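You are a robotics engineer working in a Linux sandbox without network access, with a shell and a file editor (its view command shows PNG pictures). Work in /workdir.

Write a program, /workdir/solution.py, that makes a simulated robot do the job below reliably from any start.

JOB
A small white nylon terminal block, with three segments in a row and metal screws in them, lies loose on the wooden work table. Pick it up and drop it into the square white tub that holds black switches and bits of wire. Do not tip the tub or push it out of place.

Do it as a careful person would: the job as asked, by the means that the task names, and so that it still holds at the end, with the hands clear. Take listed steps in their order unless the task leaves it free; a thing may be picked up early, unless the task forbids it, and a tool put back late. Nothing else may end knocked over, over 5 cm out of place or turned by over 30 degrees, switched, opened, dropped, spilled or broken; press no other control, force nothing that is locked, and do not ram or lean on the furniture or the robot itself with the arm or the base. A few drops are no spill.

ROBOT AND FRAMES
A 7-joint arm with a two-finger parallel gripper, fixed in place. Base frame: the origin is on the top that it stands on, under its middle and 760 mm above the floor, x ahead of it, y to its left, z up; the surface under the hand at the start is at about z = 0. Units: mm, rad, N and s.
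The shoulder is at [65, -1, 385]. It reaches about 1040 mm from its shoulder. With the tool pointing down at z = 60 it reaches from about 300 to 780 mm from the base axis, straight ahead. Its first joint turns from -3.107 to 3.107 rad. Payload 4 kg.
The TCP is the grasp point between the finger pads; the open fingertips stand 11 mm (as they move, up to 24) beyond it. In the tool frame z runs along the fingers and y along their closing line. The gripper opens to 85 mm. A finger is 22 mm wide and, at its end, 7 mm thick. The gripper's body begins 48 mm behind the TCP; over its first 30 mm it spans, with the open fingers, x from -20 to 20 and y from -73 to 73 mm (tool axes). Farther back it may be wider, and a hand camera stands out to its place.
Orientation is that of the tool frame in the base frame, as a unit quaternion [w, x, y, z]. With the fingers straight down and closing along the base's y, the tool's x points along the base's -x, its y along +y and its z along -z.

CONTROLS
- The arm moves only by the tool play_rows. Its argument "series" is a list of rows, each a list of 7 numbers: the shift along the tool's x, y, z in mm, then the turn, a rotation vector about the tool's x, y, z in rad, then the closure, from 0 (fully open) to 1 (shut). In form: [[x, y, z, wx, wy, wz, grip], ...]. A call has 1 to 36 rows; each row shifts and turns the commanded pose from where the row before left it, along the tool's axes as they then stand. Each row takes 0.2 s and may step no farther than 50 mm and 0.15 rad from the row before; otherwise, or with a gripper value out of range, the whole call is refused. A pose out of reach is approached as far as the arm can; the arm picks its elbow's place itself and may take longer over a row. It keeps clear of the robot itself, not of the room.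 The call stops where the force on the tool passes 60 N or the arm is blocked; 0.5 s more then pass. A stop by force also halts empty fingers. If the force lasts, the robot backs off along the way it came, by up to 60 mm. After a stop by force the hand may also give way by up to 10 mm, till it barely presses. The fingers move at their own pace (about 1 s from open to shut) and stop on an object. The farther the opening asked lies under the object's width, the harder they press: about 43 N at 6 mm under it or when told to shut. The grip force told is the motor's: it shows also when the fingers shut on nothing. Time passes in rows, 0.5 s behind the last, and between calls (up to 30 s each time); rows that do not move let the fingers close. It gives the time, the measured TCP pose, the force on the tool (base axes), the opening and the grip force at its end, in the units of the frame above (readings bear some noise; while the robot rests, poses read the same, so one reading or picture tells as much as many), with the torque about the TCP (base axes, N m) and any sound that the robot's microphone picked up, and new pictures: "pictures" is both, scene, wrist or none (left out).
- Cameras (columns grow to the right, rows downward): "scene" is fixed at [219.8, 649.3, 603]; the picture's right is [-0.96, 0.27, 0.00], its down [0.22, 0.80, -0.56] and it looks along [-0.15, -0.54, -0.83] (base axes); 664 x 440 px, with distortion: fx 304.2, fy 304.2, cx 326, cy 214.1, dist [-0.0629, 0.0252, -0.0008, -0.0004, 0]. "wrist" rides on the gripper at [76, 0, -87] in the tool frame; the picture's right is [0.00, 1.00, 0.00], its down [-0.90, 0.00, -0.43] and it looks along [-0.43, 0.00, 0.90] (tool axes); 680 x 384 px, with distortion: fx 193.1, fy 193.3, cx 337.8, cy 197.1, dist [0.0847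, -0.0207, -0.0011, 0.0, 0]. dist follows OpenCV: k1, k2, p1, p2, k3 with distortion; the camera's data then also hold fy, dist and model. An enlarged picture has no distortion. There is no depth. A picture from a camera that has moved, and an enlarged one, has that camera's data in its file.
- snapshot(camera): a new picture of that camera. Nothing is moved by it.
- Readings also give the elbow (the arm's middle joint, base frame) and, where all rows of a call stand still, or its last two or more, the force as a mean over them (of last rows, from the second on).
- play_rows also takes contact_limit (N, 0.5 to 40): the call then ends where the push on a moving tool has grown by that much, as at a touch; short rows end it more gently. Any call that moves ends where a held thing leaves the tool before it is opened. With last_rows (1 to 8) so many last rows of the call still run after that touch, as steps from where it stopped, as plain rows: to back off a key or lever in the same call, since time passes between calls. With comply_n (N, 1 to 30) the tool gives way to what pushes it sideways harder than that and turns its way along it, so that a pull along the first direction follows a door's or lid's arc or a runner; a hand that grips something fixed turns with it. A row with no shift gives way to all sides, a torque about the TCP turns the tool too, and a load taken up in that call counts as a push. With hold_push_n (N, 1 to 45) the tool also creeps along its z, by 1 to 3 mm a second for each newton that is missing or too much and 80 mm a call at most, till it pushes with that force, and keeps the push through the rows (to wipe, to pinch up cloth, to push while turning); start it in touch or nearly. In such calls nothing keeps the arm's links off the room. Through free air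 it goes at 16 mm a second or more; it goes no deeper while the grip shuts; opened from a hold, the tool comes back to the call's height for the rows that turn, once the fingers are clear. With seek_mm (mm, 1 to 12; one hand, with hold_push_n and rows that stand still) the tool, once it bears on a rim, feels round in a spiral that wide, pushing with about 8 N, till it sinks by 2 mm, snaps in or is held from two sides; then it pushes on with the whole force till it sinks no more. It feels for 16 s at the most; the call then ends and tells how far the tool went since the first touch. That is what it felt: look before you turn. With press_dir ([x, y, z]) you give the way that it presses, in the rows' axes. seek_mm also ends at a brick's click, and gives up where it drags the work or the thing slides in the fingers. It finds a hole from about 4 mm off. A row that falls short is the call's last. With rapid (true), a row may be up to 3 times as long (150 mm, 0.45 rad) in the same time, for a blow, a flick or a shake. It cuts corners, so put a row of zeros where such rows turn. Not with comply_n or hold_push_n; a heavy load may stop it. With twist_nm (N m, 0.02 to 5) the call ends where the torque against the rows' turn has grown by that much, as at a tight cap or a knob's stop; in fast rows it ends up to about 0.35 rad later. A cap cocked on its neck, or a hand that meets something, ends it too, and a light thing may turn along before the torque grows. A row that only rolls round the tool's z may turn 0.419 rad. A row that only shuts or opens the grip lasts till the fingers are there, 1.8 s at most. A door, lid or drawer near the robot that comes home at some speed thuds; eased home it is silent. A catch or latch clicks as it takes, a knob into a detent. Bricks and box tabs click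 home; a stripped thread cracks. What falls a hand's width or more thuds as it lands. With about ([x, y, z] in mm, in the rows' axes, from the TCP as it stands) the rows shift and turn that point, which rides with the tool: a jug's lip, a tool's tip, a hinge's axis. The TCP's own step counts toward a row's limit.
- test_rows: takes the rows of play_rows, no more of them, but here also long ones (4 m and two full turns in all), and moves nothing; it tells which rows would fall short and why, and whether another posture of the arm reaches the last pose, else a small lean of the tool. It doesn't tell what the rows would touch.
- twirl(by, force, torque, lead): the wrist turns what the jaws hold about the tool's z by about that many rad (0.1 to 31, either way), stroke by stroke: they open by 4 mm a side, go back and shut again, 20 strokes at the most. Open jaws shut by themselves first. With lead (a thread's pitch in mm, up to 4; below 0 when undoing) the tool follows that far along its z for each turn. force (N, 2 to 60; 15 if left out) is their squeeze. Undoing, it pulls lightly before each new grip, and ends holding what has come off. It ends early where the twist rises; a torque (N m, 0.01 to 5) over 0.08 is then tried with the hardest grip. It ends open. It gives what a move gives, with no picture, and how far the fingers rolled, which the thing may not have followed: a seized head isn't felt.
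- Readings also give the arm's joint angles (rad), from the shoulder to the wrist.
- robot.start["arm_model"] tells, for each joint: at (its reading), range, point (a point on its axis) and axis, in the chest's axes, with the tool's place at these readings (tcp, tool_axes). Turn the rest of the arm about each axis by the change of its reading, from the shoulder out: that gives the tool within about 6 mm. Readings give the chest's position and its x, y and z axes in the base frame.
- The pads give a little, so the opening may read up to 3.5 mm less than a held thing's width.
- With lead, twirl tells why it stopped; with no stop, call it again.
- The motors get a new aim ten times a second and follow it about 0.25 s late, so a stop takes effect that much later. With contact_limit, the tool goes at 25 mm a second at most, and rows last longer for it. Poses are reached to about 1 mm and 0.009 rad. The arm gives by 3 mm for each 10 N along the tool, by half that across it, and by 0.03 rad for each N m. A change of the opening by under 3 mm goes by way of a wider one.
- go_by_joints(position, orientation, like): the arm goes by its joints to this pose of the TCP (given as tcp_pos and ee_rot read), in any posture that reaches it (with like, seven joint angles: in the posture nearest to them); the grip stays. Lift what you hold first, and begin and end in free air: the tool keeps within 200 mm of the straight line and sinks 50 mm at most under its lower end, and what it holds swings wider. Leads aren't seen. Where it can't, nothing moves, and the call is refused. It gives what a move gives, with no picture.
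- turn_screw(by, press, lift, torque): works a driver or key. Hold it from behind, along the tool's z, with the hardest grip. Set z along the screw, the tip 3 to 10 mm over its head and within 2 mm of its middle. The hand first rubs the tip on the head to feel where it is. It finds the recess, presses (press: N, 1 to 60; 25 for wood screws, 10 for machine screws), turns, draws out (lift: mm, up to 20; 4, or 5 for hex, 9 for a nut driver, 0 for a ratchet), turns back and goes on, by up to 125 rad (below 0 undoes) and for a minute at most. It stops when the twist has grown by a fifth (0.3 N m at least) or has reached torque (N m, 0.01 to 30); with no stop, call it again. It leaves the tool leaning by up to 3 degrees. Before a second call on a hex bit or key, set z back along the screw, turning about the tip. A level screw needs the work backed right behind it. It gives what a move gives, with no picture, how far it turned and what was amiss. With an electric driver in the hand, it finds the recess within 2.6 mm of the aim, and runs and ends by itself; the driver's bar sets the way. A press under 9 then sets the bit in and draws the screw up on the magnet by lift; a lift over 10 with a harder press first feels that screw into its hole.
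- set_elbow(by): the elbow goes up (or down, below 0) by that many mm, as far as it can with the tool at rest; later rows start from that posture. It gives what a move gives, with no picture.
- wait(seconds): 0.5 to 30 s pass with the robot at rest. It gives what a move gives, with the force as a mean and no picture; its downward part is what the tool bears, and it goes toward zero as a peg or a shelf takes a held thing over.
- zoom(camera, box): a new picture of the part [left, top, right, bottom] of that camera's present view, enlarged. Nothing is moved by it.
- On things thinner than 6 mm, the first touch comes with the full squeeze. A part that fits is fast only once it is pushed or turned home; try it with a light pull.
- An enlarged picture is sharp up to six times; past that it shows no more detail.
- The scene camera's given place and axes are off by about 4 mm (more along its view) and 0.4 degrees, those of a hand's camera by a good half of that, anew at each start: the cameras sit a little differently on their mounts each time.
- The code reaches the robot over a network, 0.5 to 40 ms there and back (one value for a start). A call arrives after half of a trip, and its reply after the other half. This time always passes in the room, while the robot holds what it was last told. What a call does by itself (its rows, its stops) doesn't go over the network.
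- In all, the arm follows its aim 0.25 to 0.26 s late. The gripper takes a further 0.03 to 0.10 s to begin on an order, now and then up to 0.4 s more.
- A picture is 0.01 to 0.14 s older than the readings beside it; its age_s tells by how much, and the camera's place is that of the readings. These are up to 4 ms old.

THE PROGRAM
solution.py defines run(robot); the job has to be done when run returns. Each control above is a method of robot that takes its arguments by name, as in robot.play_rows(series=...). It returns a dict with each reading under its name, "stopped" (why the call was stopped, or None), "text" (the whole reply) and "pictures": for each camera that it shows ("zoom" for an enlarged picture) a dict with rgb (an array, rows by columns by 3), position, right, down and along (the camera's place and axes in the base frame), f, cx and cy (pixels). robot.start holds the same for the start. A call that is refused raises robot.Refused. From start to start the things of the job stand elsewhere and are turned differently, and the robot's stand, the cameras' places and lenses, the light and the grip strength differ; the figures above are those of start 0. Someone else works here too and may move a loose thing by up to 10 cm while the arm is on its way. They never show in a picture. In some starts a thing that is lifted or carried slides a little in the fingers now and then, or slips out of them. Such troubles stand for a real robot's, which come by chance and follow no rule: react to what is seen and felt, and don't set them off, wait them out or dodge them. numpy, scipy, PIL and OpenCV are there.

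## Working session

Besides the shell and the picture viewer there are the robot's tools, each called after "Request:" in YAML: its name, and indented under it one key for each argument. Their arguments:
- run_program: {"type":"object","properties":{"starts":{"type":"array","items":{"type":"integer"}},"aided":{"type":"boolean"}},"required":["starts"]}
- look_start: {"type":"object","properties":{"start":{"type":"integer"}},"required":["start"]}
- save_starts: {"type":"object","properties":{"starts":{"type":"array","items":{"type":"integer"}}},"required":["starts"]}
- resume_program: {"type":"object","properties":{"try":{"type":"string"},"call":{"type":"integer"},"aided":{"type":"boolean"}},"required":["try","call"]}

Start 0 reads:
time: 0.0
tcp_pos: [109.7, 465.1, 367.2]
ee_rot: [0.001, 0.0, 1.0, 0.0]
force: [0.3, 0.2, 0.5]
wrist_torque: [0.01, -0.01, -0.05]
finger_gap: 85.1
gripper_force: 0.0
joint angles: [1.395, 0.414, -0.101, 1.463, 0.044, 1.267, 1.641]
elbow: [96.3, 163.8, 768.1]
chest position: [-0.0, 0.2, 384.7]
chest axes: [[1.0, 0.0, 0.0], [0.0, 1.0, 0.0], [0.0, 0.0, 1.0]]
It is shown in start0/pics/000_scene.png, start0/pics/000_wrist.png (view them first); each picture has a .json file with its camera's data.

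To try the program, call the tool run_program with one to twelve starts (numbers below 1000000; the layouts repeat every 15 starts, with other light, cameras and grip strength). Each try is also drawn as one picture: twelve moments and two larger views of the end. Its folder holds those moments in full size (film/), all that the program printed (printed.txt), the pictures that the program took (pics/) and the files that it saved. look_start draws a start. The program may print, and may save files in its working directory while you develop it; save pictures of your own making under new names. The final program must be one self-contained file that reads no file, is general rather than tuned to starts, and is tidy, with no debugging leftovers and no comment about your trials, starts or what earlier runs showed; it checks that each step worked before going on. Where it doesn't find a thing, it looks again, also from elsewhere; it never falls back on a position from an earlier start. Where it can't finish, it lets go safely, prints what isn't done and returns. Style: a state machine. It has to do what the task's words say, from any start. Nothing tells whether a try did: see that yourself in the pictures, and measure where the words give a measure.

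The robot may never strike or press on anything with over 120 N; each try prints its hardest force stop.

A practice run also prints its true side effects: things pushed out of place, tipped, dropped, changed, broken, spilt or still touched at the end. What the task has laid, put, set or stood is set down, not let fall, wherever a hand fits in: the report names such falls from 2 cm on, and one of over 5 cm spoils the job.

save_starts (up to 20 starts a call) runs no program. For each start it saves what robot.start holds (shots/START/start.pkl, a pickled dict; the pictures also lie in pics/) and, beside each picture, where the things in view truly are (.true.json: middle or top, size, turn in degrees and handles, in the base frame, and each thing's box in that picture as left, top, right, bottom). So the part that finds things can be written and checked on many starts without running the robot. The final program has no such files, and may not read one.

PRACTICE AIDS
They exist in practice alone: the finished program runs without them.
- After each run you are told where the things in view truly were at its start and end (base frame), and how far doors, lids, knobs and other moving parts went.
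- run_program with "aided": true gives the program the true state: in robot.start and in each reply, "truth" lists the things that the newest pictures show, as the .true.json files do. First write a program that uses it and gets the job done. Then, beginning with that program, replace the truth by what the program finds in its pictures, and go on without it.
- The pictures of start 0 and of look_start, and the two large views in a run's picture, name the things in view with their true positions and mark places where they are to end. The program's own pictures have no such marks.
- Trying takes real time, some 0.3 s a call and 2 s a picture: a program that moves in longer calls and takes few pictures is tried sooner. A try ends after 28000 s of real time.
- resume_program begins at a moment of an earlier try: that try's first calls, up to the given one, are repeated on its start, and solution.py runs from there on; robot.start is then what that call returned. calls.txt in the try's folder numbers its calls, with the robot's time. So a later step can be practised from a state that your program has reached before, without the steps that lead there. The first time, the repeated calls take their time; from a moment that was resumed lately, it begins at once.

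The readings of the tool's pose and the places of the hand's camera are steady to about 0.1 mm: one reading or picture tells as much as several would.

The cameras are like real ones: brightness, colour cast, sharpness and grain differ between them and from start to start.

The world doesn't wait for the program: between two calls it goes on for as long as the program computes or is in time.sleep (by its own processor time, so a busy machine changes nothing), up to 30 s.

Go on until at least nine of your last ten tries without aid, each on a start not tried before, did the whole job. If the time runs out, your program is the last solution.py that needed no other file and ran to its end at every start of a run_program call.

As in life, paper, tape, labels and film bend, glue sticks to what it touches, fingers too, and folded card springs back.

```bash
cd /workdir; ls -laR . | head -50; cat start0/pics/*.json; nproc; python3 -c "import cv2, scipy, numpy; print(cv2.__version__, scipy.__version__, numpy.__version__)"; pip list 2>/dev/null
```

```text
.:
total 16
drwxr-xr-x  4 agent agent 4096 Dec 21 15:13 .
drwxr-xr-x 22 root  root  4096 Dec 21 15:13 ..
drwxr-xr-x  2 agent agent 4096 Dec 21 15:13 pics
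drwxr-xr-x  3 agent agent 4096 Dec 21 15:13 start0

./pics:
total 8
drwxr-xr-x 2 agent agent 4096 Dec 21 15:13 .
drwxr-xr-x 4 agent agent 4096 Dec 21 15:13 ..

./start0:
total 12
drwxr-xr-x 3 agent agent 4096 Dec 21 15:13 .
drwxr-xr-x 4 agent agent 4096 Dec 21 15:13 ..
drwxr-xr-x 2 agent agent 4096 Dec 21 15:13 pics

./start0/pics:
total 752
drwxr-xr-x 2 agent agent   4096 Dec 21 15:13 .
drwxr-xr-x 3 agent agent   4096 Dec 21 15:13 ..
-rw-r--r-- 1 agent agent    275 Jan  1  1970 000_scene.json
-rw-r--r-- 1 agent agent 405740 Jan  1  1970 000_scene.png
-rw-r--r-- 1 agent agent    269 Jan  1  1970 000_wrist.json
-rw-r--r-- 1 agent agent 341117 Jan  1  1970 000_wrist.png
{"position": [219.8, 649.3, 603.0], "right": [-0.9638, 0.2665, 0.0], "down": [0.2214, 0.8007, -0.5567], "along": [-0.1484, -0.5366, -0.8307], "f": 304.2, "cx": 326.0, "cy": 214.1, "fy": 304.2, "dist": [-0.0629, 0.0252, -0.0008, -0.0004, 0], "model": "radial", "age_s": 0.065}{"position": [33.8, 465.1, 454.5], "right": [0.0011, 1.0, -0.0002], "down": [0.9018, -0.0009, 0.4322], "along": [0.4322, -0.0006, -0.9018], "f": 193.1, "cx": 337.8, "cy": 197.1, "fy": 193.3, "dist": [0.0847, -0.0207, -0.0011, 0.0, 0], "model": "radial", "age_s": 0.038}2
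4.12.0 1.16.1 2.3.5
```

View /workdir/start0/pics/000_scene.png

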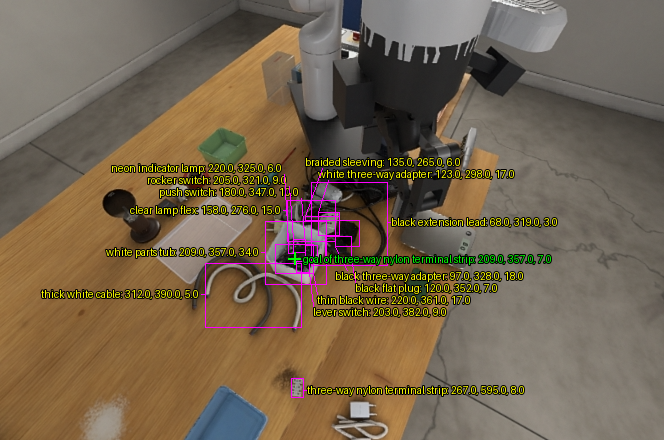

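View /workdir/start0/pics/000_wrist.png

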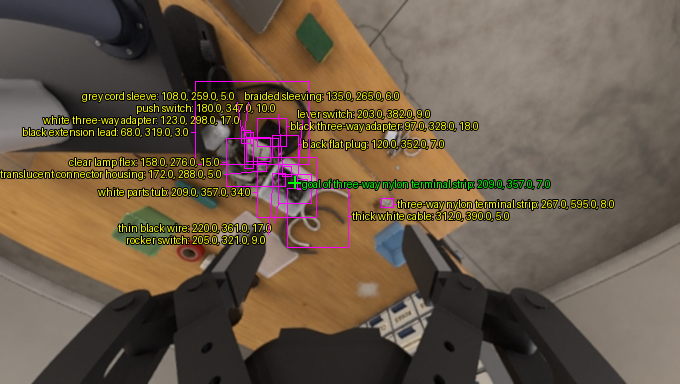

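Request:
save_starts:
  starts: [0,1,2,3,4,5,6,7,8,9,10,11,12,13,14,15,16,17,18,19]

```text
shots/0: start.pkl, pics/000_scene.true.json, pics/000_wrist.true.json
shots/1: start.pkl, pics/000_scene.true.json, pics/000_wrist.true.json
shots/2: start.pkl, pics/000_scene.true.json, pics/000_wrist.true.json
shots/3: start.pkl, pics/000_scene.true.json, pics/000_wrist.true.json
shots/4: start.pkl, pics/000_scene.true.json, pics/000_wrist.true.json
shots/5: start.pkl, pics/000_scene.true.json, pics/000_wrist.true.json
shots/6: start.pkl, pics/000_scene.true.json, pics/000_wrist.true.json
shots/7: start.pkl, pics/000_scene.true.json, pics/000_wrist.true.json
shots/8: start.pkl, pics/000_scene.true.json, pics/000_wrist.true.json
shots/9: start.pkl, pics/000_scene.true.json, pics/000_wrist.true.json
shots/10: start.pkl, pics/000_scene.true.json, pics/000_wrist.true.json
shots/11: start.pkl, pics/000_scene.true.json, pics/000_wrist.true.json
shots/12: start.pkl, pics/000_scene.true.json, pics/000_wrist.true.json
shots/13: start.pkl, pics/000_scene.true.json, pics/000_wrist.true.json
shots/14: start.pkl, pics/000_scene.true.json, pics/000_wrist.true.json
shots/15: start.pkl, pics/000_scene.true.json, pics/000_wrist.true.json
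shots/16: start.pkl, pics/000_scene.true.json, pics/000_wrist.true.json
shots/17: start.pkl, pics/000_scene.true.json, pics/000_wrist.true.json
shots/18: start.pkl, pics/000_scene.true.json, pics/000_wrist.true.json
shots/19: start.pkl, pics/000_scene.true.json, pics/000_wrist.true.json
```

```bash
cd /workdir; ls shots/0 shots/0/pics; cat shots/0/pics/000_scene.true.json; echo; python3 -c "
import pickle
s=pickle.load(open('shots/0/start.pkl','rb'))
for k,v in s.items():
    if k=='pictures':
        for c,p in v.items(): print(c,{a:(b if a!='rgb' else b.shape) for a,b in p.items()})
    else: print(k,repr(v))
"
```

```text
shots/0:
pics
start.pkl

shots/0/pics:
000_scene.json
000_scene.png
000_scene.true.json
000_wrist.json
000_wrist.png
000_wrist.true.json
{"time_s": 0.0, "things": [{"name": "three-way nylon terminal strip", "centre": [267.0, 595.0, 8.0], "size": [27.0, 17.0, 15.0], "yaw": 69.0, "tilt": 0, "foot_top_z": [0.0, 15.0], "box": [291, 378, 303, 397]}, {"name": "white parts tub", "centre": [209.0, 357.0, 34.0], "size": [98.0, 96.0, 67.0], "yaw": -128.0, "tilt": 0, "foot_top_z": [0.0, 67.0], "box": [265, 221, 326, 284]}, {"name": "black three-way adapter", "centre": [97.0, 328.0, 18.0], "size": [40.0, 49.0, 52.0], "yaw": -123.0, "tilt": 53, "foot_top_z": [-17.0, 54.0], "box": [335, 220, 359, 246]}, {"name": "black flat plug", "centre": [120.0, 352.0, 7.0], "size": [35.0, 14.0, 64.0], "yaw": -145.0, "tilt": 91, "foot_top_z": [-1.0, 14.0], "box": [325, 236, 351, 257]}, {"name": "thin black wire", "centre": [220.0, 361.0, 17.0], "corners": [[260.0, 355.0, 16.0], [213.0, 407.0, 17.0], [183.0, 386.0, 29.0], [201.0, 327.0, 17.0]], "top_z": 30.0, "box": [275, 244, 313, 273]}, {"name": "lever switch", "centre": [203.0, 382.0, 9.0], "size": [26.0, 33.0, 13.0], "yaw":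 65.0, "tilt": 0, "foot_top_z": [2.0, 15.0], "box": [296, 261, 309, 272]}, {"name": "push switch", "centre": [180.0, 347.0, 10.0], "size": [22.0, 24.0, 16.0], "yaw": -103.0, "tilt": 0, "foot_top_z": [2.0, 18.0], "box": [305, 245, 317, 257]}, {"name": "white three-way adapter", "centre": [123.0, 298.0, 17.0], "size": [45.0, 56.0, 44.0], "yaw": -117.0, "tilt": 46, "foot_top_z": [-19.0, 52.0], "box": [318, 212, 339, 235]}, {"name": "black extension lead", "centre": [68.0, 319.0, 3.0], "corners": [[155.0, 258.0, 3.0], [111.0, 388.0, 3.0], [18.0, 373.0, 3.0], [34.0, 189.0, 9.0]], "top_z": 9.0, "box": [311, 182, 387, 265]}, {"name": "rocker switch", "centre": [205.0, 321.0, 9.0], "size": [26.0, 23.0, 13.0], "yaw": -149.0, "tilt": 0, "foot_top_z": [2.0, 15.0], "box": [293, 239, 305, 252]}, {"name": "clear lamp flex", "centre": [158.0, 276.0, 15.0], "corners": [[195.0, 238.0, 35.0], [208.0, 288.0, 6.0], [120.0, 320.0, 2.0], [115.0, 249.0, 12.0]], "top_z": 37.0, "box": [287, 200, 335, 241]}, {"name": "neon indicator lamp", "centre": [220.0, 325.0, 6.0], "size": [28.0, 8.0, 8.0], "yaw": 92.0, "tilt": 2, "foot_top_z": [1.0, 10.0], "box": [288, 241, 293, 253]}, {"name": "translucent connector housing", "centre": [172.0, 288.0, 5.0], "size": [17.0, 15.0, 9.0], "yaw": -94.0, "tilt": 0, "foot_top_z": [0.0, 9.0]}, {"name": "braided sleeving", "centre": [135.0, 265.0, 6.0], "corners": [[174.0, 254.0, 9.0], [174.0, 254.0, 9.0], [97.0, 279.0, 5.0], [97.0, 279.0, 5.0]], "top_z": 9.0, "box": [305, 216, 339, 220]}, {"name": "grey cord sleeve", "centre": [108.0, 259.0, 5.0], "size": [9.0, 9.0, 39.0], "yaw": -134.0, "tilt": 90, "foot_top_z": [0.0, 9.0]}, {"name": "thick white cable", "centre": [312.0, 390.0, 5.0], "corners": [[374.0, 331.0, 4.0], [408.0, 382.0, 4.0], [249.0, 494.0, 4.0], [231.0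, 433.0, 4.0]], "top_z": 12.0, "box": [205, 263, 301, 327]}]}
stopped None
text 'time: 0.0\ntcp_pos: [109.7, 465.1, 367.2]\nee_rot: [0.001, 0.0, 1.0, 0.0]\nforce: [0.3, 0.2, 0.5]\nwrist_torque: [0.01, -0.01, -0.05]\nfinger_gap: 85.1\ngripper_force: 0.0\njoint angles: [1.395, 0.414, -0.101, 1.463, 0.044, 1.267, 1.641]\nelbow: [96.3, 163.8, 768.1]\nchest position: [-0.0, 0.2, 384.7]\nchest axes: [[1.0, 0.0, 0.0], [0.0, 1.0, 0.0], [0.0, 0.0, 1.0]]'
time 0.0
tcp_pos [109.7, 465.1, 367.2]
ee_rot [0.001, 0.0, 1.0, 0.0]
force [0.3, 0.2, 0.5]
wrist_torque [0.01, -0.01, -0.05]
finger_gap 85.1
gripper_force 0.0
joint angles [1.395, 0.414, -0.101, 1.463, 0.044, 1.267, 1.641]
elbow [96.3, 163.8, 768.1]
chest position [-0.0, 0.2, 384.7]
chest axes [[1.0, 0.0, 0.0], [0.0, 1.0, 0.0], [0.0, 0.0, 1.0]]
scene {'position': array([219.8, 649.3, 603. ]), 'right': array([-0.9638,  0.2665,  0.    ]), 'down': array([ 0.2214,  0.8007, -0.5567]), 'along': array([-0.1484, -0.5366, -0.8307]), 'f': 304.2, 'cx': 326.0, 'cy': 214.1, 'fy': 304.2, 'dist': array([-0.0629,  0.0252, -0.0008, -0.0004,  0.    ]), 'model': 'radial', 'age_s': 0.065, 'rgb': (440, 664, 3)}
wrist {'position': array([ 33.8, 465.1, 454.5]), 'right': array([ 1.1e-03,  1.0e+00, -2.0e-04]), 'down': array([ 9.018e-01, -9.000e-04,  4.322e-01]), 'along': array([ 4.322e-01, -6.000e-04, -9.018e-01]), 'f': 193.1, 'cx': 337.8, 'cy': 197.1, 'fy': 193.3, 'dist': array([ 0.0847, -0.0207, -0.0011,  0.    ,  0.    ]), 'model': 'radial', 'age_s': 0.038, 'rgb': (384, 680, 3)}
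arm_model {'at': [1.39539, 0.41399, -0.10036, 1.46206, 0.04363, 1.26763, 1.64148], 'range': [[-3.05433, 3.05433], [-2.19911, 2.19911], [-3.05433, 3.05433], [0.03491, 2.53073], [-3.05433, 3.05433], [-2.04204, 2.04204], [-3.05433, 3.05433]], 'point': [[60.0, 0.0, -128.3], [65.3, -0.9, 0.0], [86.3, 81.3, 192.6], [94.8, 165.1, 385.5], [102.5, 364.1, 323.5], [109.5, 465.0, 291.9], [109.5, 465.0, 124.5]], 'axis': [[0.0, 0.0, 1.0], [-0.9847, 0.1745, 0.0], [-0.0702, -0.3961, -0.9155], [-0.9957, 0.0833, 0.0403], [-0.0676, -0.952, 0.2985], [-0.9975, 0.0704, -0.0013], [-0.0013, 0.0001, 1.0]], 'slides': [False, False, False, False, False, False, False], 'tcp': [109.7, 465.0, -17.6], 'tool_axes': [[-1.0, -0.0003, -0.0013], [-0.0003, 1.0, -0.0001], [0.0013, -0.0001, -1.0]]}
```

```bash
cd /workdir; python3 -c "
import pickle,json,numpy as np,cv2
for i in range(20):
    s=pickle.load(open(f'shots/{i}/start.pkl','rb'))
    t={x['name']:x for c in ['scene','wrist'] for x in json.load(open(f'shots/{i}/pics/000_{c}.true.json'))['things']}
    b=t.get('three-way nylon terminal strip');u=t.get('white parts tub')
    print(i,s['tcp_pos'],s['ee_rot'],s['pictures']['scene']['position'],s['pictures']['scene']['f'],s['pictures']['wrist']['f'],len(t))
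    print('    ',b and (b['centre'],b['size'],b['yaw'],b['tilt']),u and (u['centre'],u['size'],u['yaw']))
for c in ['scene','wrist']:
  for g in range(0,20,6):
    ims=[cv2.imread(f'shots/{i}/pics/000_{c}.png') for i in range(g,min(g+6,20))]
    while len(ims)<6: ims.append(ims[0]*0)
    cv2.imwrite(f'pics/m_{c}_{g}.png',np.vstack([np.hstack(ims[k:k+2]) for k in (0,2,4)]))
"
```

```text
0 [109.7, 465.1, 367.2] [0.001, 0.0, 1.0, 0.0] [219.8 649.3 603. ] 304.2 193.1 16
     ([267.0, 595.0, 8.0], [27.0, 17.0, 15.0], 69.0, 0) ([209.0, 357.0, 34.0], [98.0, 96.0, 67.0], -128.0)
1 [486.2, 243.0, 347.0] [0.0, 0.0, 1.0, 0.0] [220.9 649.6 602.7] 293.3 193.1 16
     ([321.0, 581.0, 8.0], [27.0, 17.0, 15.0], -67.0, 0) ([209.0, 357.0, 34.0], [98.0, 96.0, 67.0], -128.0)
2 [349.1, 335.0, 278.7] [0.0, 0.0, 1.0, 0.0] [220.2 499.8 602.8] 273.0 193.1 15
     ([373.0, 526.0, 8.0], [27.0, 17.0, 15.0], 151.0, 0) ([174.0, 392.0, 34.0], [98.0, 96.0, 67.0], -128.0)
3 [39.6, 444.5, 384.0] [-0.002, 0.001, 1.0, 0.001] [ 400.4 -498.9  603.6] 299.9 193.1 16
     ([276.0, 607.0, 8.0], [27.0, 17.0, 15.0], -67.0, 0) ([174.0, 392.0, 34.0], [98.0, 96.0, 67.0], -128.0)
4 [159.5, 431.2, 331.6] [0.0, 0.0, 1.0, 0.0] [ 400.4 -498.8  603.7] 358.0 193.1 16
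     ([361.0, 516.0, 8.0], [27.0, 17.0, 15.0], -171.0, 0) ([174.0, 392.0, 34.0], [98.0, 96.0, 67.0], -128.0)
5 [235.9, 489.7, 291.3] [0.0, 0.0, 1.0, 0.0] [ 50.2 649.8 602.8] 247.7 193.1 12
     ([257.0, 562.0, 8.0], [27.0, 17.0, 15.0], -27.0, 0) ([174.0, 392.0, 34.0], [98.0, 96.0, 67.0], -128.0)
6 [-107.4, 447.1, 353.0] [0.0, 0.0, 1.0, 0.0] [219.6 649.7 762.9] 307.1 193.1 16
     ([397.0, 533.0, 8.0], [27.0, 17.0, 15.0], -176.0, 0) ([174.0, 392.0, 34.0], [98.0, 96.0, 67.0], -128.0)
7 [422.4, 166.5, 347.4] [0.0, 0.0, 1.0, -0.002] [220.  499.5 762.9] 271.0 193.1 15
     ([630.0, 168.0, 8.0], [27.0, 17.0, 15.0], 99.0, 0) ([400.0, 154.0, 34.0], [98.0, 96.0, 67.0], -173.0)
8 [462.4, 285.3, 344.1] [0.0, 0.0, 1.0, 0.0] [220.6 499.9 603. ] 292.3 193.1 16
     ([180.0, 479.0, 8.0], [27.0, 17.0, 15.0], 50.0, 0) ([209.0, 357.0, 34.0], [98.0, 96.0, 67.0], -128.0)
9 [297.1, 296.6, 350.9] [0.0, 0.0, 1.0, 0.0] [ 50.9 500.2 603.2] 238.9 193.1 16
     ([358.0, 528.0, 8.0], [27.0, 17.0, 15.0], 16.0, 0) ([174.0, 392.0, 34.0], [98.0, 96.0, 67.0], -128.0)
10 [-19.4, 468.6, 286.5] [0.0, 0.0, 1.0, 0.0] [219.8 650.2 762.8] 305.3 193.1 16
     ([387.0, 508.0, 8.0], [27.0, 17.0, 15.0], -36.0, 0) ([174.0, 392.0, 34.0], [98.0, 96.0, 67.0], -128.0)
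11 [552.2, -51.6, 366.9] [0.0, 0.0, 1.0, 0.0] [220.9 499.7 763.2] 278.2 193.1 16
     ([599.0, 268.0, 8.0], [27.0, 17.0, 15.0], 137.0, 0) ([400.0, 154.0, 34.0], [98.0, 96.0, 67.0], -173.0)
12 [84.2, 452.0, 333.6] [0.0, 0.0, 1.0, 0.0] [ 399.3 -499.   763.6] 312.7 193.1 16
     ([362.0, 557.0, 8.0], [27.0, 17.0, 15.0], 103.0, 0) ([174.0, 392.0, 34.0], [98.0, 96.0, 67.0], -128.0)
13 [490.3, 239.1, 347.8] [0.0, 0.0, 1.0, 0.0] [220.7 649.7 603. ] 278.3 193.1 12
     ([216.0, 605.0, 8.0], [27.0, 17.0, 15.0], 8.0, 0) ([174.0, 392.0, 34.0], [98.0, 96.0, 67.0], -128.0)
14 [511.4, -31.0, 319.4] [0.0, 0.0, 1.0, 0.0] [  50.8 -499.4  603.3] 286.2 193.1 15
     ([726.0, 151.0, 8.0], [27.0, 17.0, 15.0], -157.0, 0) ([400.0, 154.0, 34.0], [98.0, 96.0, 67.0], -173.0)
15 [-128.0, 441.8, 308.7] [0.0, 0.0, 1.0, 0.0] [ 49.8 649.3 603. ] 278.8 193.1 16
     ([266.0, 595.0, 8.0], [27.0, 17.0, 15.0], 69.0, 0) ([209.0, 357.0, 34.0], [98.0, 96.0, 67.0], -128.0)
16 [98.7, 449.1, 358.5] [0.0, 0.0, 1.0, 0.0] [399.7 649.3 603.1] 299.1 193.1 16
     ([321.0, 581.0, 8.0], [27.0, 17.0, 15.0], -67.0, 0) ([209.0, 357.0, 34.0], [98.0, 96.0, 67.0], -128.0)
17 [219.1, 357.2, 302.5] [0.0, 0.0, 1.0, 0.0] [ 50.  649.1 603.1] 290.4 193.1 16
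     ([373.0, 526.0, 8.0], [27.0, 17.0, 15.0], 151.0, 0) ([174.0, 392.0, 34.0], [98.0, 96.0, 67.0], -128.0)
18 [-92.4, 450.6, 302.8] [0.0, 0.0, 1.0, 0.0] [219.5 499.8 602.9] 263.6 193.1 16
     ([276.0, 607.0, 8.0], [27.0, 17.0, 15.0], -67.0, 0) ([174.0, 392.0, 34.0], [98.0, 96.0, 67.0], -128.0)
19 [-113.7, 445.8, 333.6] [0.0, 0.0, 1.0, 0.001] [218.  646.9 599.3] 288.0 193.1 16
     ([361.0, 516.0, 8.0], [27.0, 17.0, 15.0], -171.0, 0) ([174.0, 392.0, 34.0], [98.0, 96.0, 67.0], -128.0)
```

View /workdir/pics/m_scene_0.png

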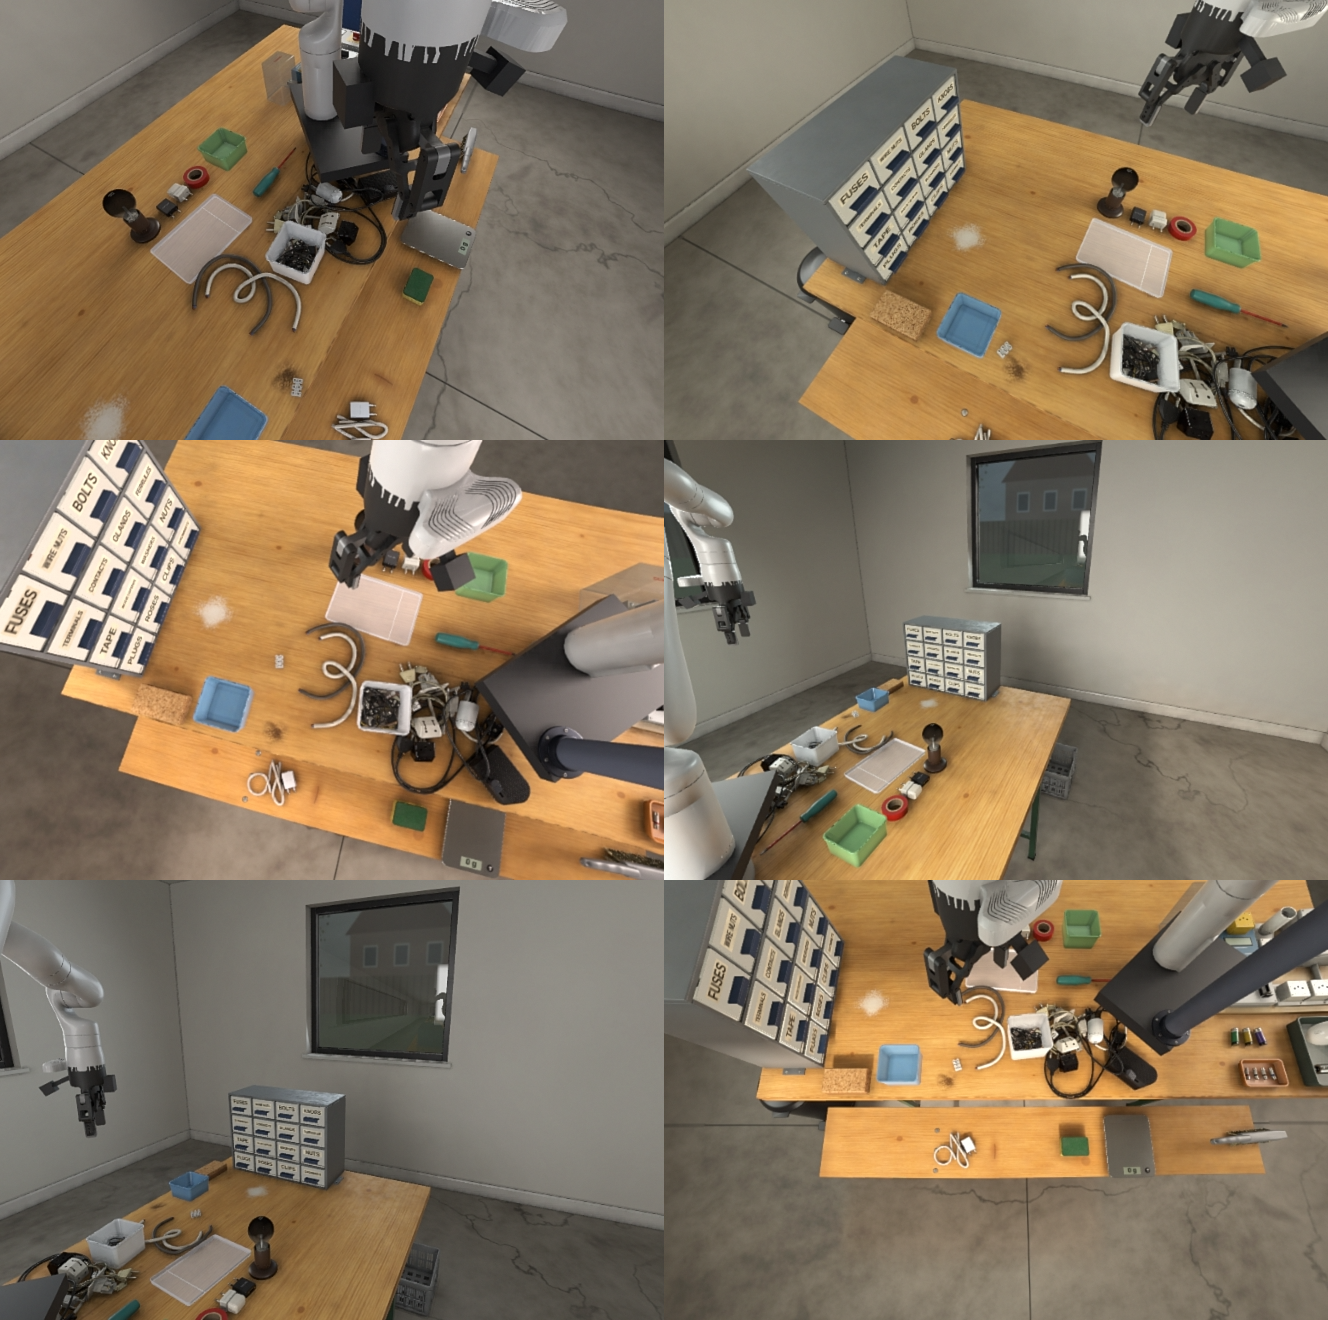

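View /workdir/pics/m_scene_6.png

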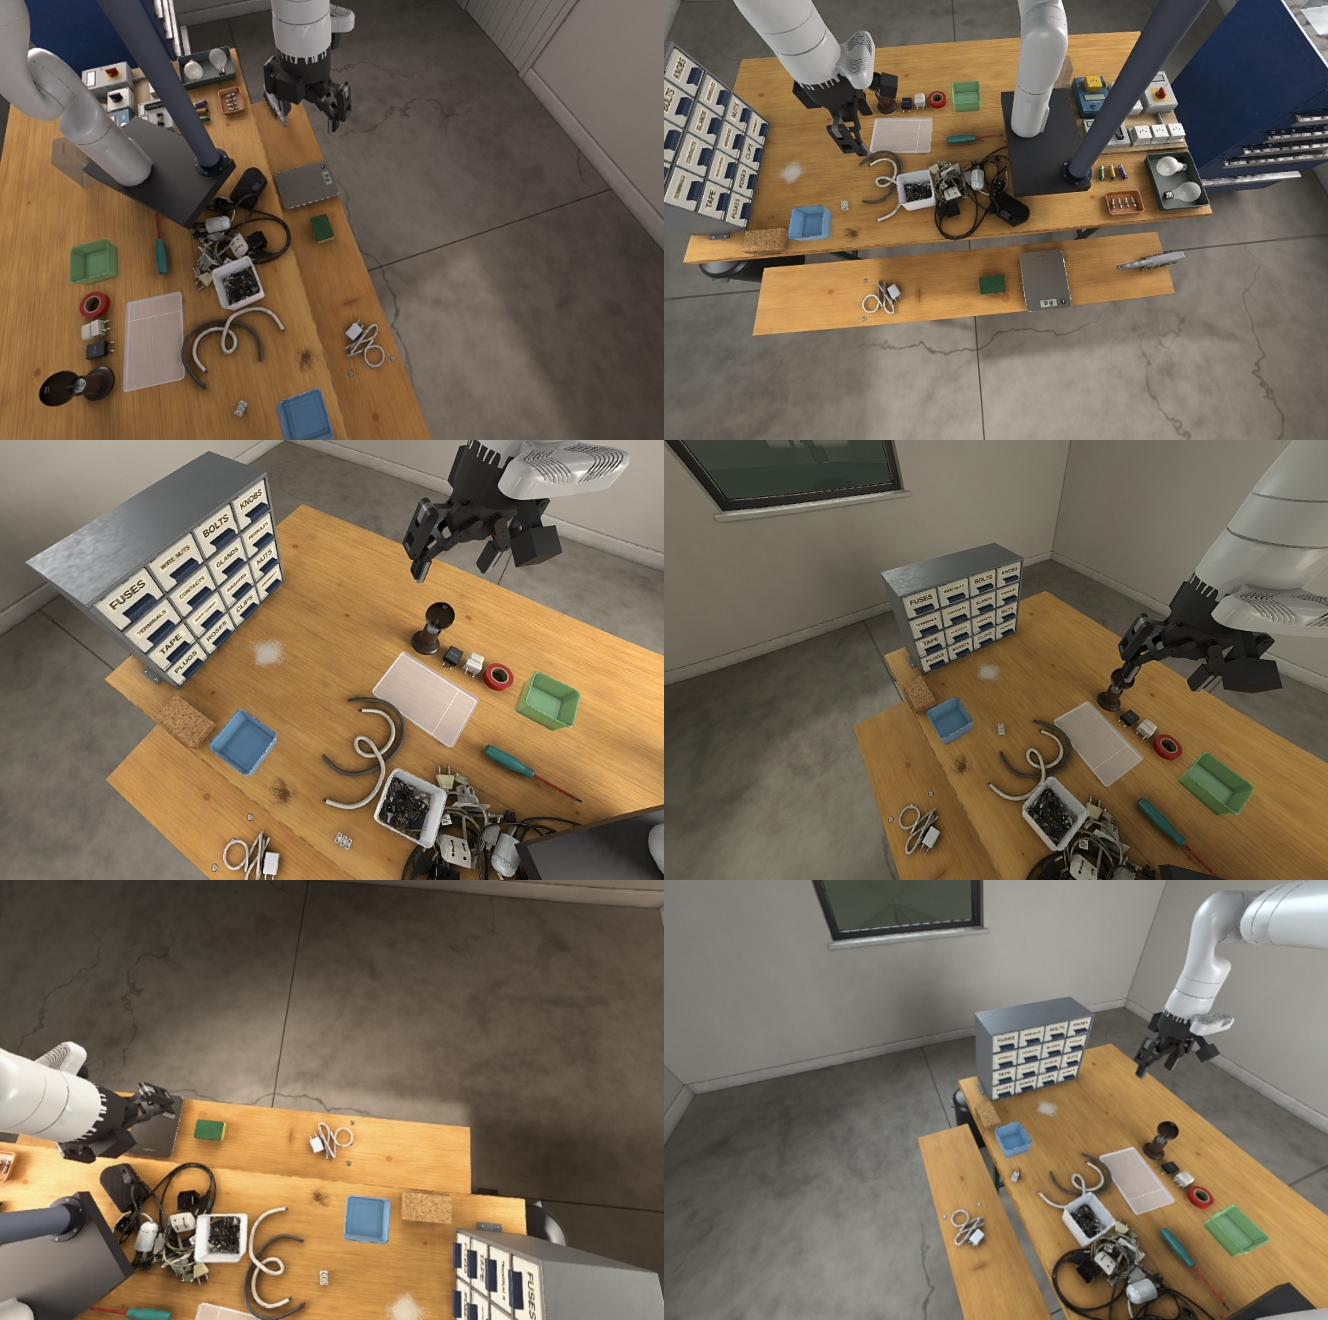

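View /workdir/pics/m_scene_12.png

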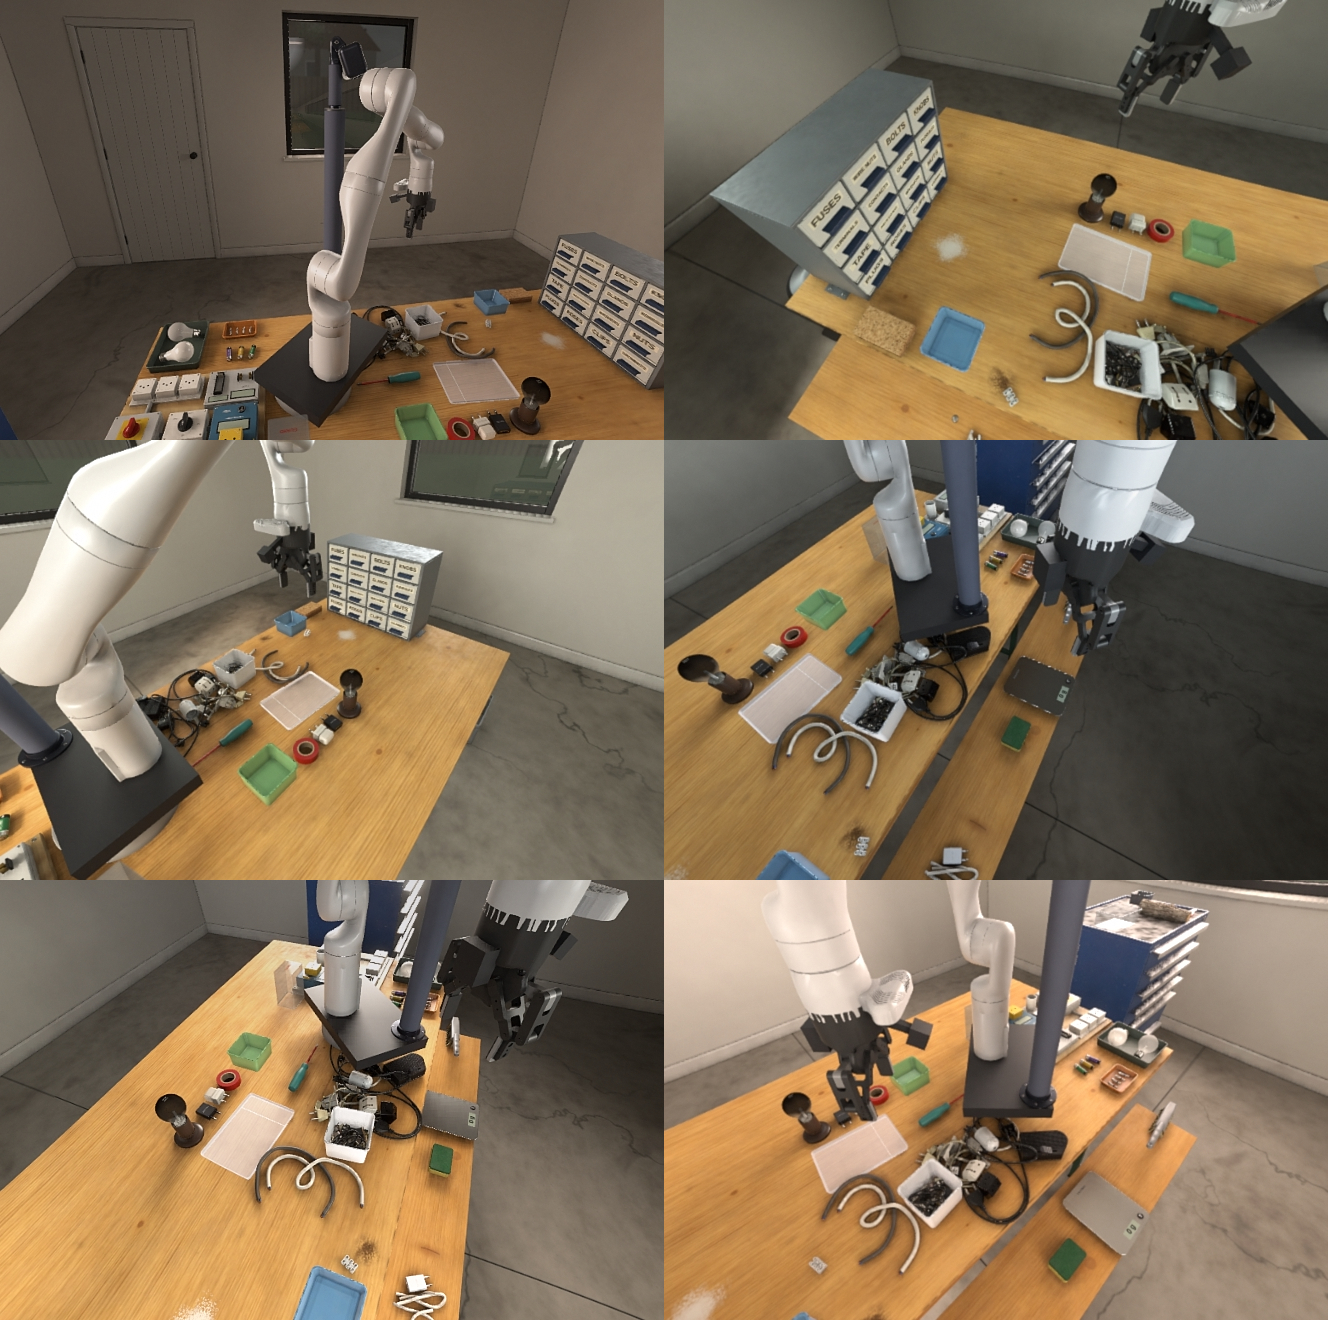

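View /workdir/pics/m_wrist_0.png

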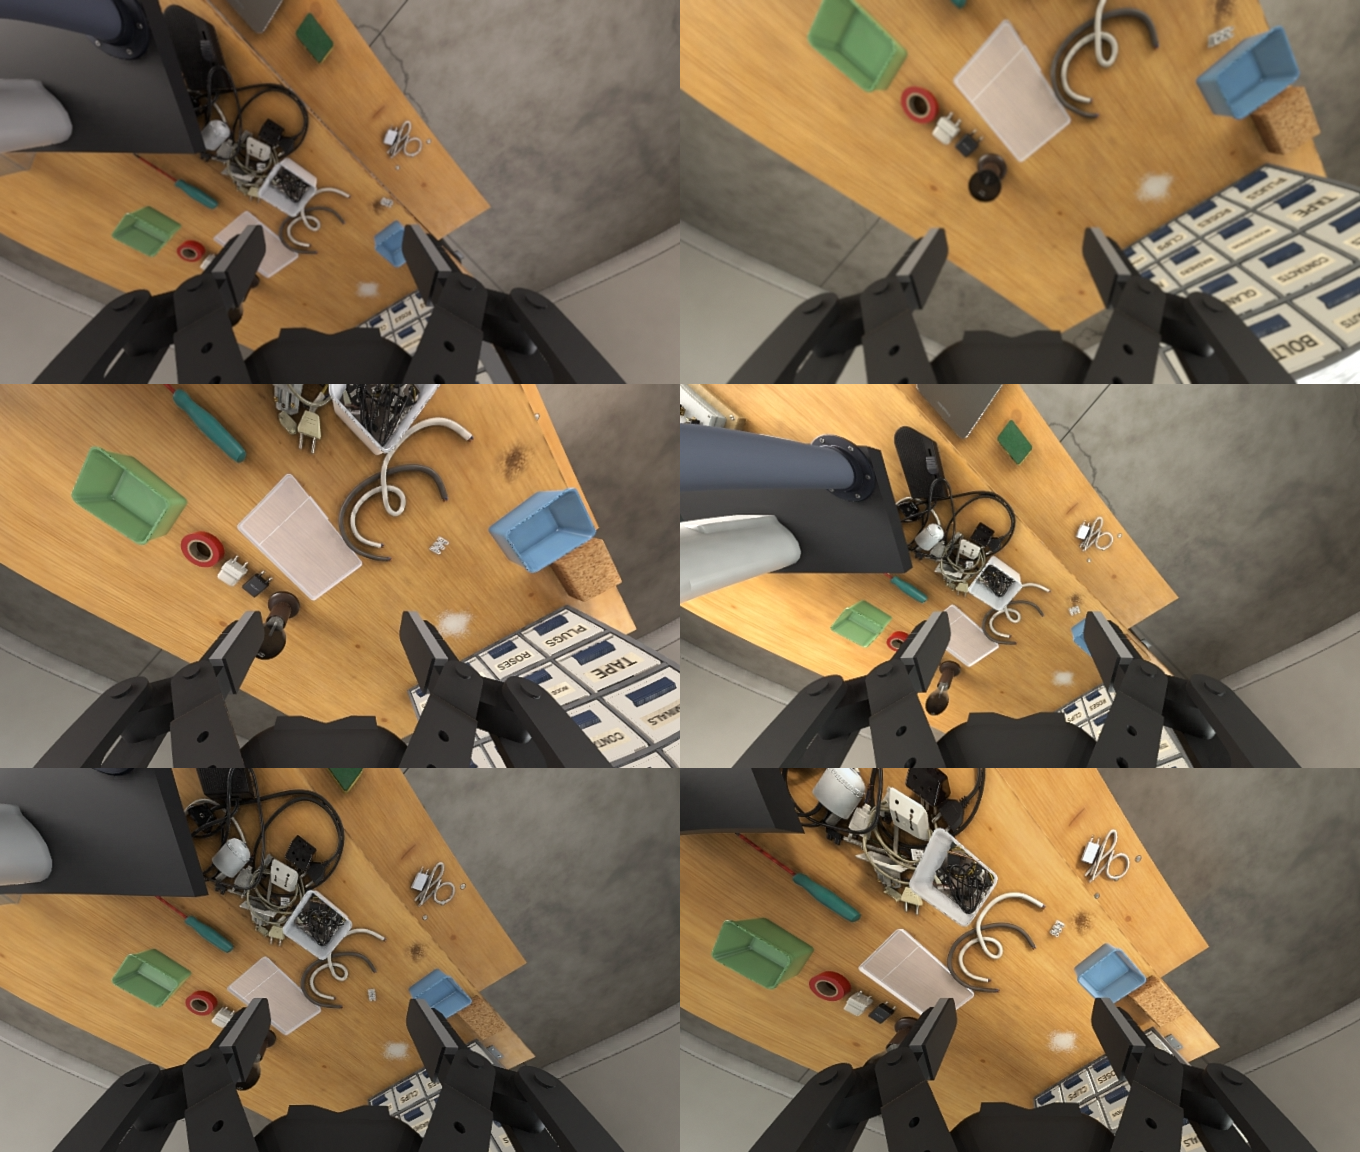

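View /workdir/pics/m_wrist_6.png

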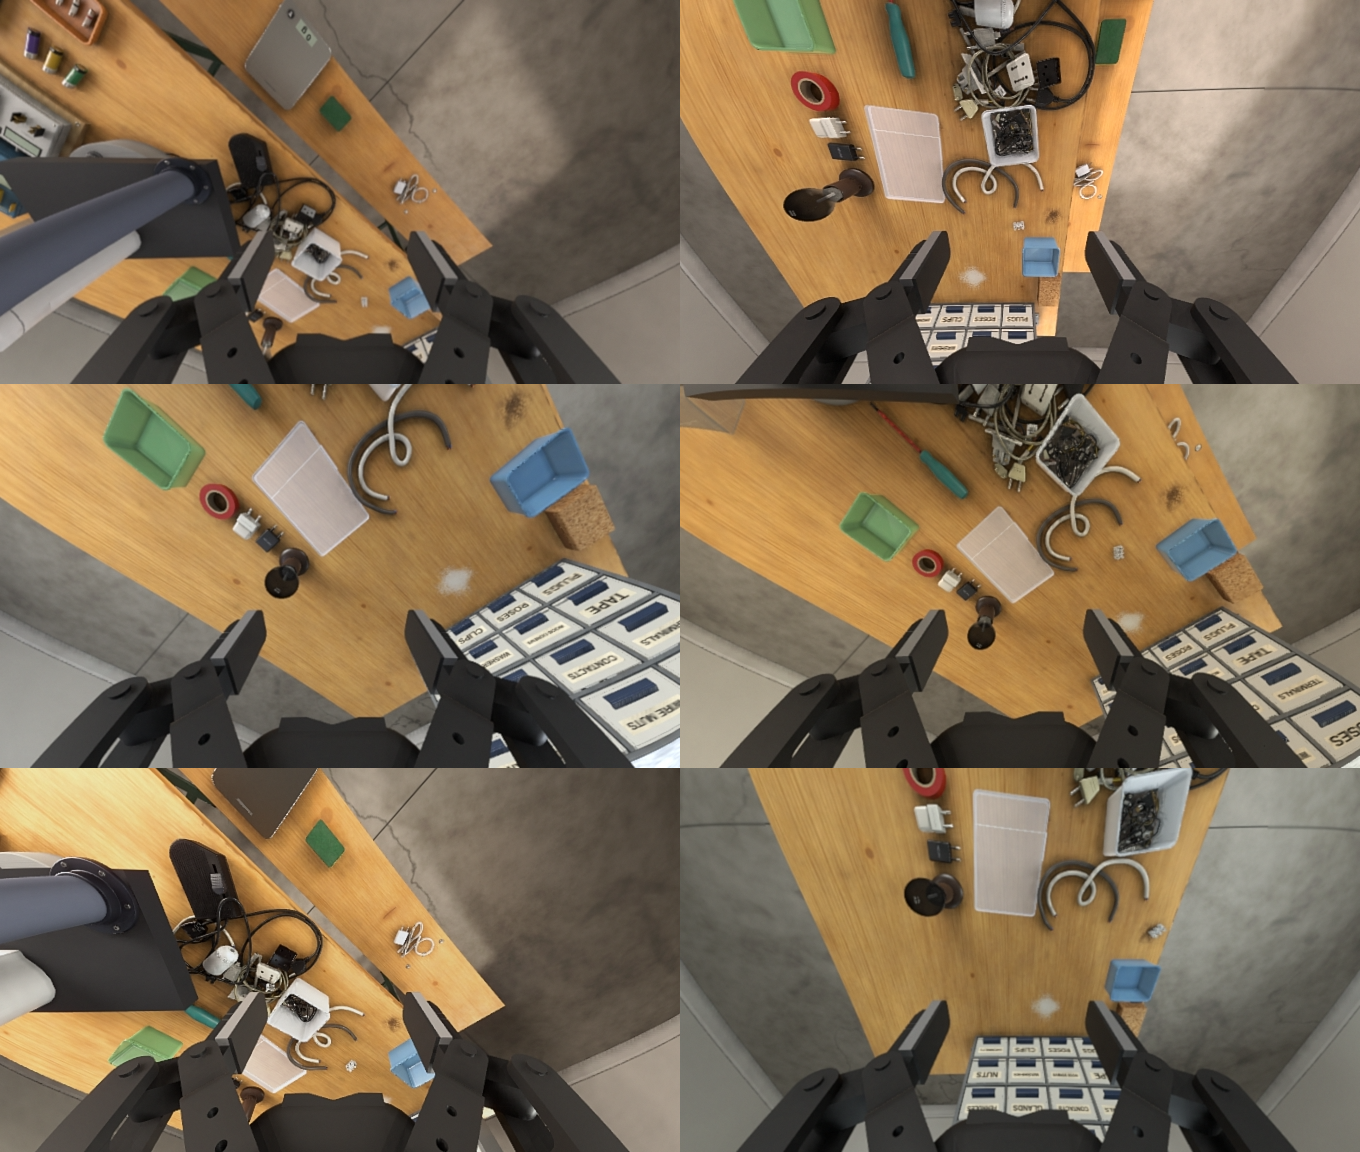

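```bash
cd /workdir; python3 -c "
import pickle,json,numpy as np,cv2
for i in range(15):
    s=pickle.load(open(f'shots/{i}/start.pkl','rb'))
    print(i,s['tcp_pos'],s['joint angles'], round(np.arctan2(s['tcp_pos'][1],s['tcp_pos'][0]-60),2), s['elbow'], s['chest position'])
"
cat > solution.py <<'EOF'
import pickle
import numpy as np
from scipy.spatial.transform import Rotation as Rot

def down(yaw):
    return Rot.from_euler('z', yaw).as_matrix() @ np.diag([-1., 1., -1.])

def wrap(a, period=2*np.pi):
    return (a + period/2) % period - period/2

class Arm:
    def __init__(s, robot):
        s.robot = robot; s.r = robot.start; s.grip = 0.; s.log = []
    @property
    def p(s): return np.array(s.r['tcp_pos'], float)
    @property
    def R(s):
        w, x, y, z = s.r['ee_rot']; return Rot.from_quat([x, y, z, w]).as_matrix()
    def move(s, p, R=None, grip=None, step=35., **kw):
        if grip is not None: s.grip = grip
        R = s.R if R is None else R
        d = np.array(p) - s.p; w = Rot.from_matrix(s.R.T @ R).as_rotvec()
        n = int(max(1, np.ceil(np.linalg.norm(d)/step), np.ceil(np.linalg.norm(w)/.14)))
        rows = []; C = s.R
        for i in range(n):
            rows.append([*(C.T @ d/n), *(w/n), s.grip]); C = C @ Rot.from_rotvec(w/n).as_matrix()
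        s.r = s.robot.play_rows(series=[[float(v) for v in r] for r in rows], **kw)
        print('move', np.round(p,1), '->', s.r['tcp_pos'], s.r['stopped'], s.r['force'], s.r['finger_gap'], s.r['joint angles'], s.r['time'])
    def shot(s, tag):
        r = s.robot.snapshot(camera='wrist'); s.log.append((tag, r)); return r
    def zoom(s, tag, r, P, half):
        c = r['pictures']['wrist']; d = np.array(P) - c['position']
        z = d @ c['along']; u = c['cx'] + c['f']*(d @ c['right'])/z; v = c['cy'] + c['f']*(d @ c['down'])/z
        h = half*c['f']/z
        r = s.robot.zoom(camera='wrist', box=[int(max(0,u-h)), int(max(0,v-h)), int(min(680,u+h)), int(min(384,v+h))])
        print(r['text']); print({k:(v if k!='rgb' else v.shape) for k,v in r['pictures']['zoom'].items()})
        s.log.append((tag, r))

def run(robot):
    a = Arm(robot)
    T = {t['name']: t for t in robot.start['truth']}
    def upd(r):
        T.update({t['name']: t for t in r.get('truth', [])})
    B = 'three-way nylon terminal strip'; U = 'white parts tub'
    b = np.array(T[B]['centre']); u = np.array(T[U]['centre'])
    m = (b+u)/2; az = np.arctan2(m[1], m[0])
    a.move([m[0], m[1], 300], down(az)); r = a.shot('survey'); upd(r)
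    a.zoom('survey_b', r, T[B]['centre'], 50); a.zoom('survey_u', r, T[U]['centre'], 90)
    b = np.array(T[B]['centre'])
    yaw = az + wrap(np.radians(T[B]['yaw']) - az, np.pi)
    for z in (150, 70):
        b = np.array(T[B]['centre'])
        a.move([b[0], b[1], z], down(yaw), grip=.55); r = a.shot(f'b{z}'); upd(r); a.zoom(f'b{z}z', r, T[B]['centre'], 45)
    b = np.array(T[B]['centre'])
    yaw = az + wrap(np.radians(T[B]['yaw']) - az, np.pi)
    a.move([b[0], b[1], 45], down(yaw)); a.shot('b45')
    a.move([b[0], b[1], 26], down(yaw), step=5, contact_limit=5); a.shot('b26')
    a.move(a.p, grip=1.); print(a.r['text']); a.shot('shut')
    a.move([b[0], b[1], 115]); r = a.shot('lift'); a.zoom('liftz', r, a.p - [0,0,18], 35); upd(r)
    u = np.array(T[U]['centre'])
    a.move([u[0], u[1], 115]); r = a.shot('over'); upd(r); print(T[B])
    u = np.array(T[U]['centre'])
    a.move([u[0], u[1], 50], step=5, contact_limit=2); r = a.shot('in'); upd(r); print(T[B])
    a.move(a.p, grip=.62); r = a.shot('open'); upd(r); print(T[B])
    a.move([u[0], u[1], 150]); r = a.shot('end'); a.zoom('endz', r, u, 80); upd(r); print(T[B])
    pickle.dump(a.log, open('log.pkl', 'wb'))
EOF
```

```text
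0 [109.7, 465.1, 367.2] [1.395, 0.414, -0.101, 1.463, 0.044, 1.267, 1.641] 1.46 [96.3, 163.8, 768.1] [-0.0, 0.2, 384.7]
1 [486.2, 243.0, 347.0] [0.209, 0.529, -0.501, 1.412, 0.257, 1.265, 2.412] 0.52 [269.1, 38.2, 749.8] [-0.1, -0.0, 384.7]
2 [349.1, 335.0, 278.7] [0.756, 0.454, -0.143, 1.714, 0.075, 0.979, 2.215] 0.86 [197.3, 120.5, 763.4] [-0.2, -0.1, 384.9]
3 [39.6, 444.5, 384.0] [1.56, 0.349, -0.072, 1.504, 0.023, 1.288, 1.506] 1.62 [62.7, 142.5, 781.4] [-0.1, 0.1, 384.8]
4 [159.5, 431.2, 331.6] [1.253, 0.391, -0.124, 1.621, 0.052, 1.133, 1.752] 1.34 [115.9, 149.7, 774.6] [0.2, 0.1, 384.7]
5 [235.9, 489.7, 291.3] [1.216, 0.593, -0.01, 1.414, 0.007, 1.133, 1.913] 1.23 [147.5, 218.9, 733.7] [-0.1, 0.1, 384.9]
6 [-107.4, 447.1, 353.0] [1.634, 0.487, -0.463, 1.449, 0.222, 1.258, 1.025] 1.93 [52.6, 193.6, 757.9] [0.0, -0.1, 384.8]
7 [422.4, 166.5, 347.4] [-0.15, 0.38, -0.796, 1.712, 0.295, 1.175, 2.416] 0.43 [210.9, -30.3, 774.5] [0.1, 0.1, 384.9]
8 [462.4, 285.3, 344.1] [0.401, 0.513, -0.346, 1.41, 0.176, 1.248, 2.381] 0.62 [254.2, 75.4, 751.0] [-0.1, -0.1, 384.8]
9 [297.1, 296.6, 350.9] [0.806, 0.232, -0.108, 1.78, 0.028, 1.129, 2.22] 0.9 [130.0, 65.6, 794.8] [0.1, 0.1, 384.9]
10 [-19.4, 468.6, 286.5] [1.639, 0.511, -0.148, 1.587, 0.084, 1.049, 1.333] 1.74 [51.0, 204.9, 751.1] [0.3, 0.0, 384.9]
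11 [552.2, -51.6, 366.9] [0.368, 0.548, 0.803, 1.386, -0.393, 1.37, -2.704] -0.1 [270.4, 75.4, 743.7] [-0.0, 0.0, 384.8]
12 [84.2, 452.0, 333.6] [1.443, 0.408, -0.103, 1.583, 0.045, 1.152, 1.587] 1.52 [88.5, 166.0, 773.0] [-0.1, 0.0, 384.8]
13 [490.3, 239.1, 347.8] [0.195, 0.536, -0.51, 1.403, 0.264, 1.272, 2.419] 0.51 [270.5, 34.6, 746.0] [-0.1, -0.1, 384.9]
14 [511.4, -31.0, 319.4] [-0.778, 0.787, -1.307, 1.588, 0.771, 1.374, 2.525] -0.07 [263.5, -214.2, 685.8] [-0.0, 0.0, 384.9]
```

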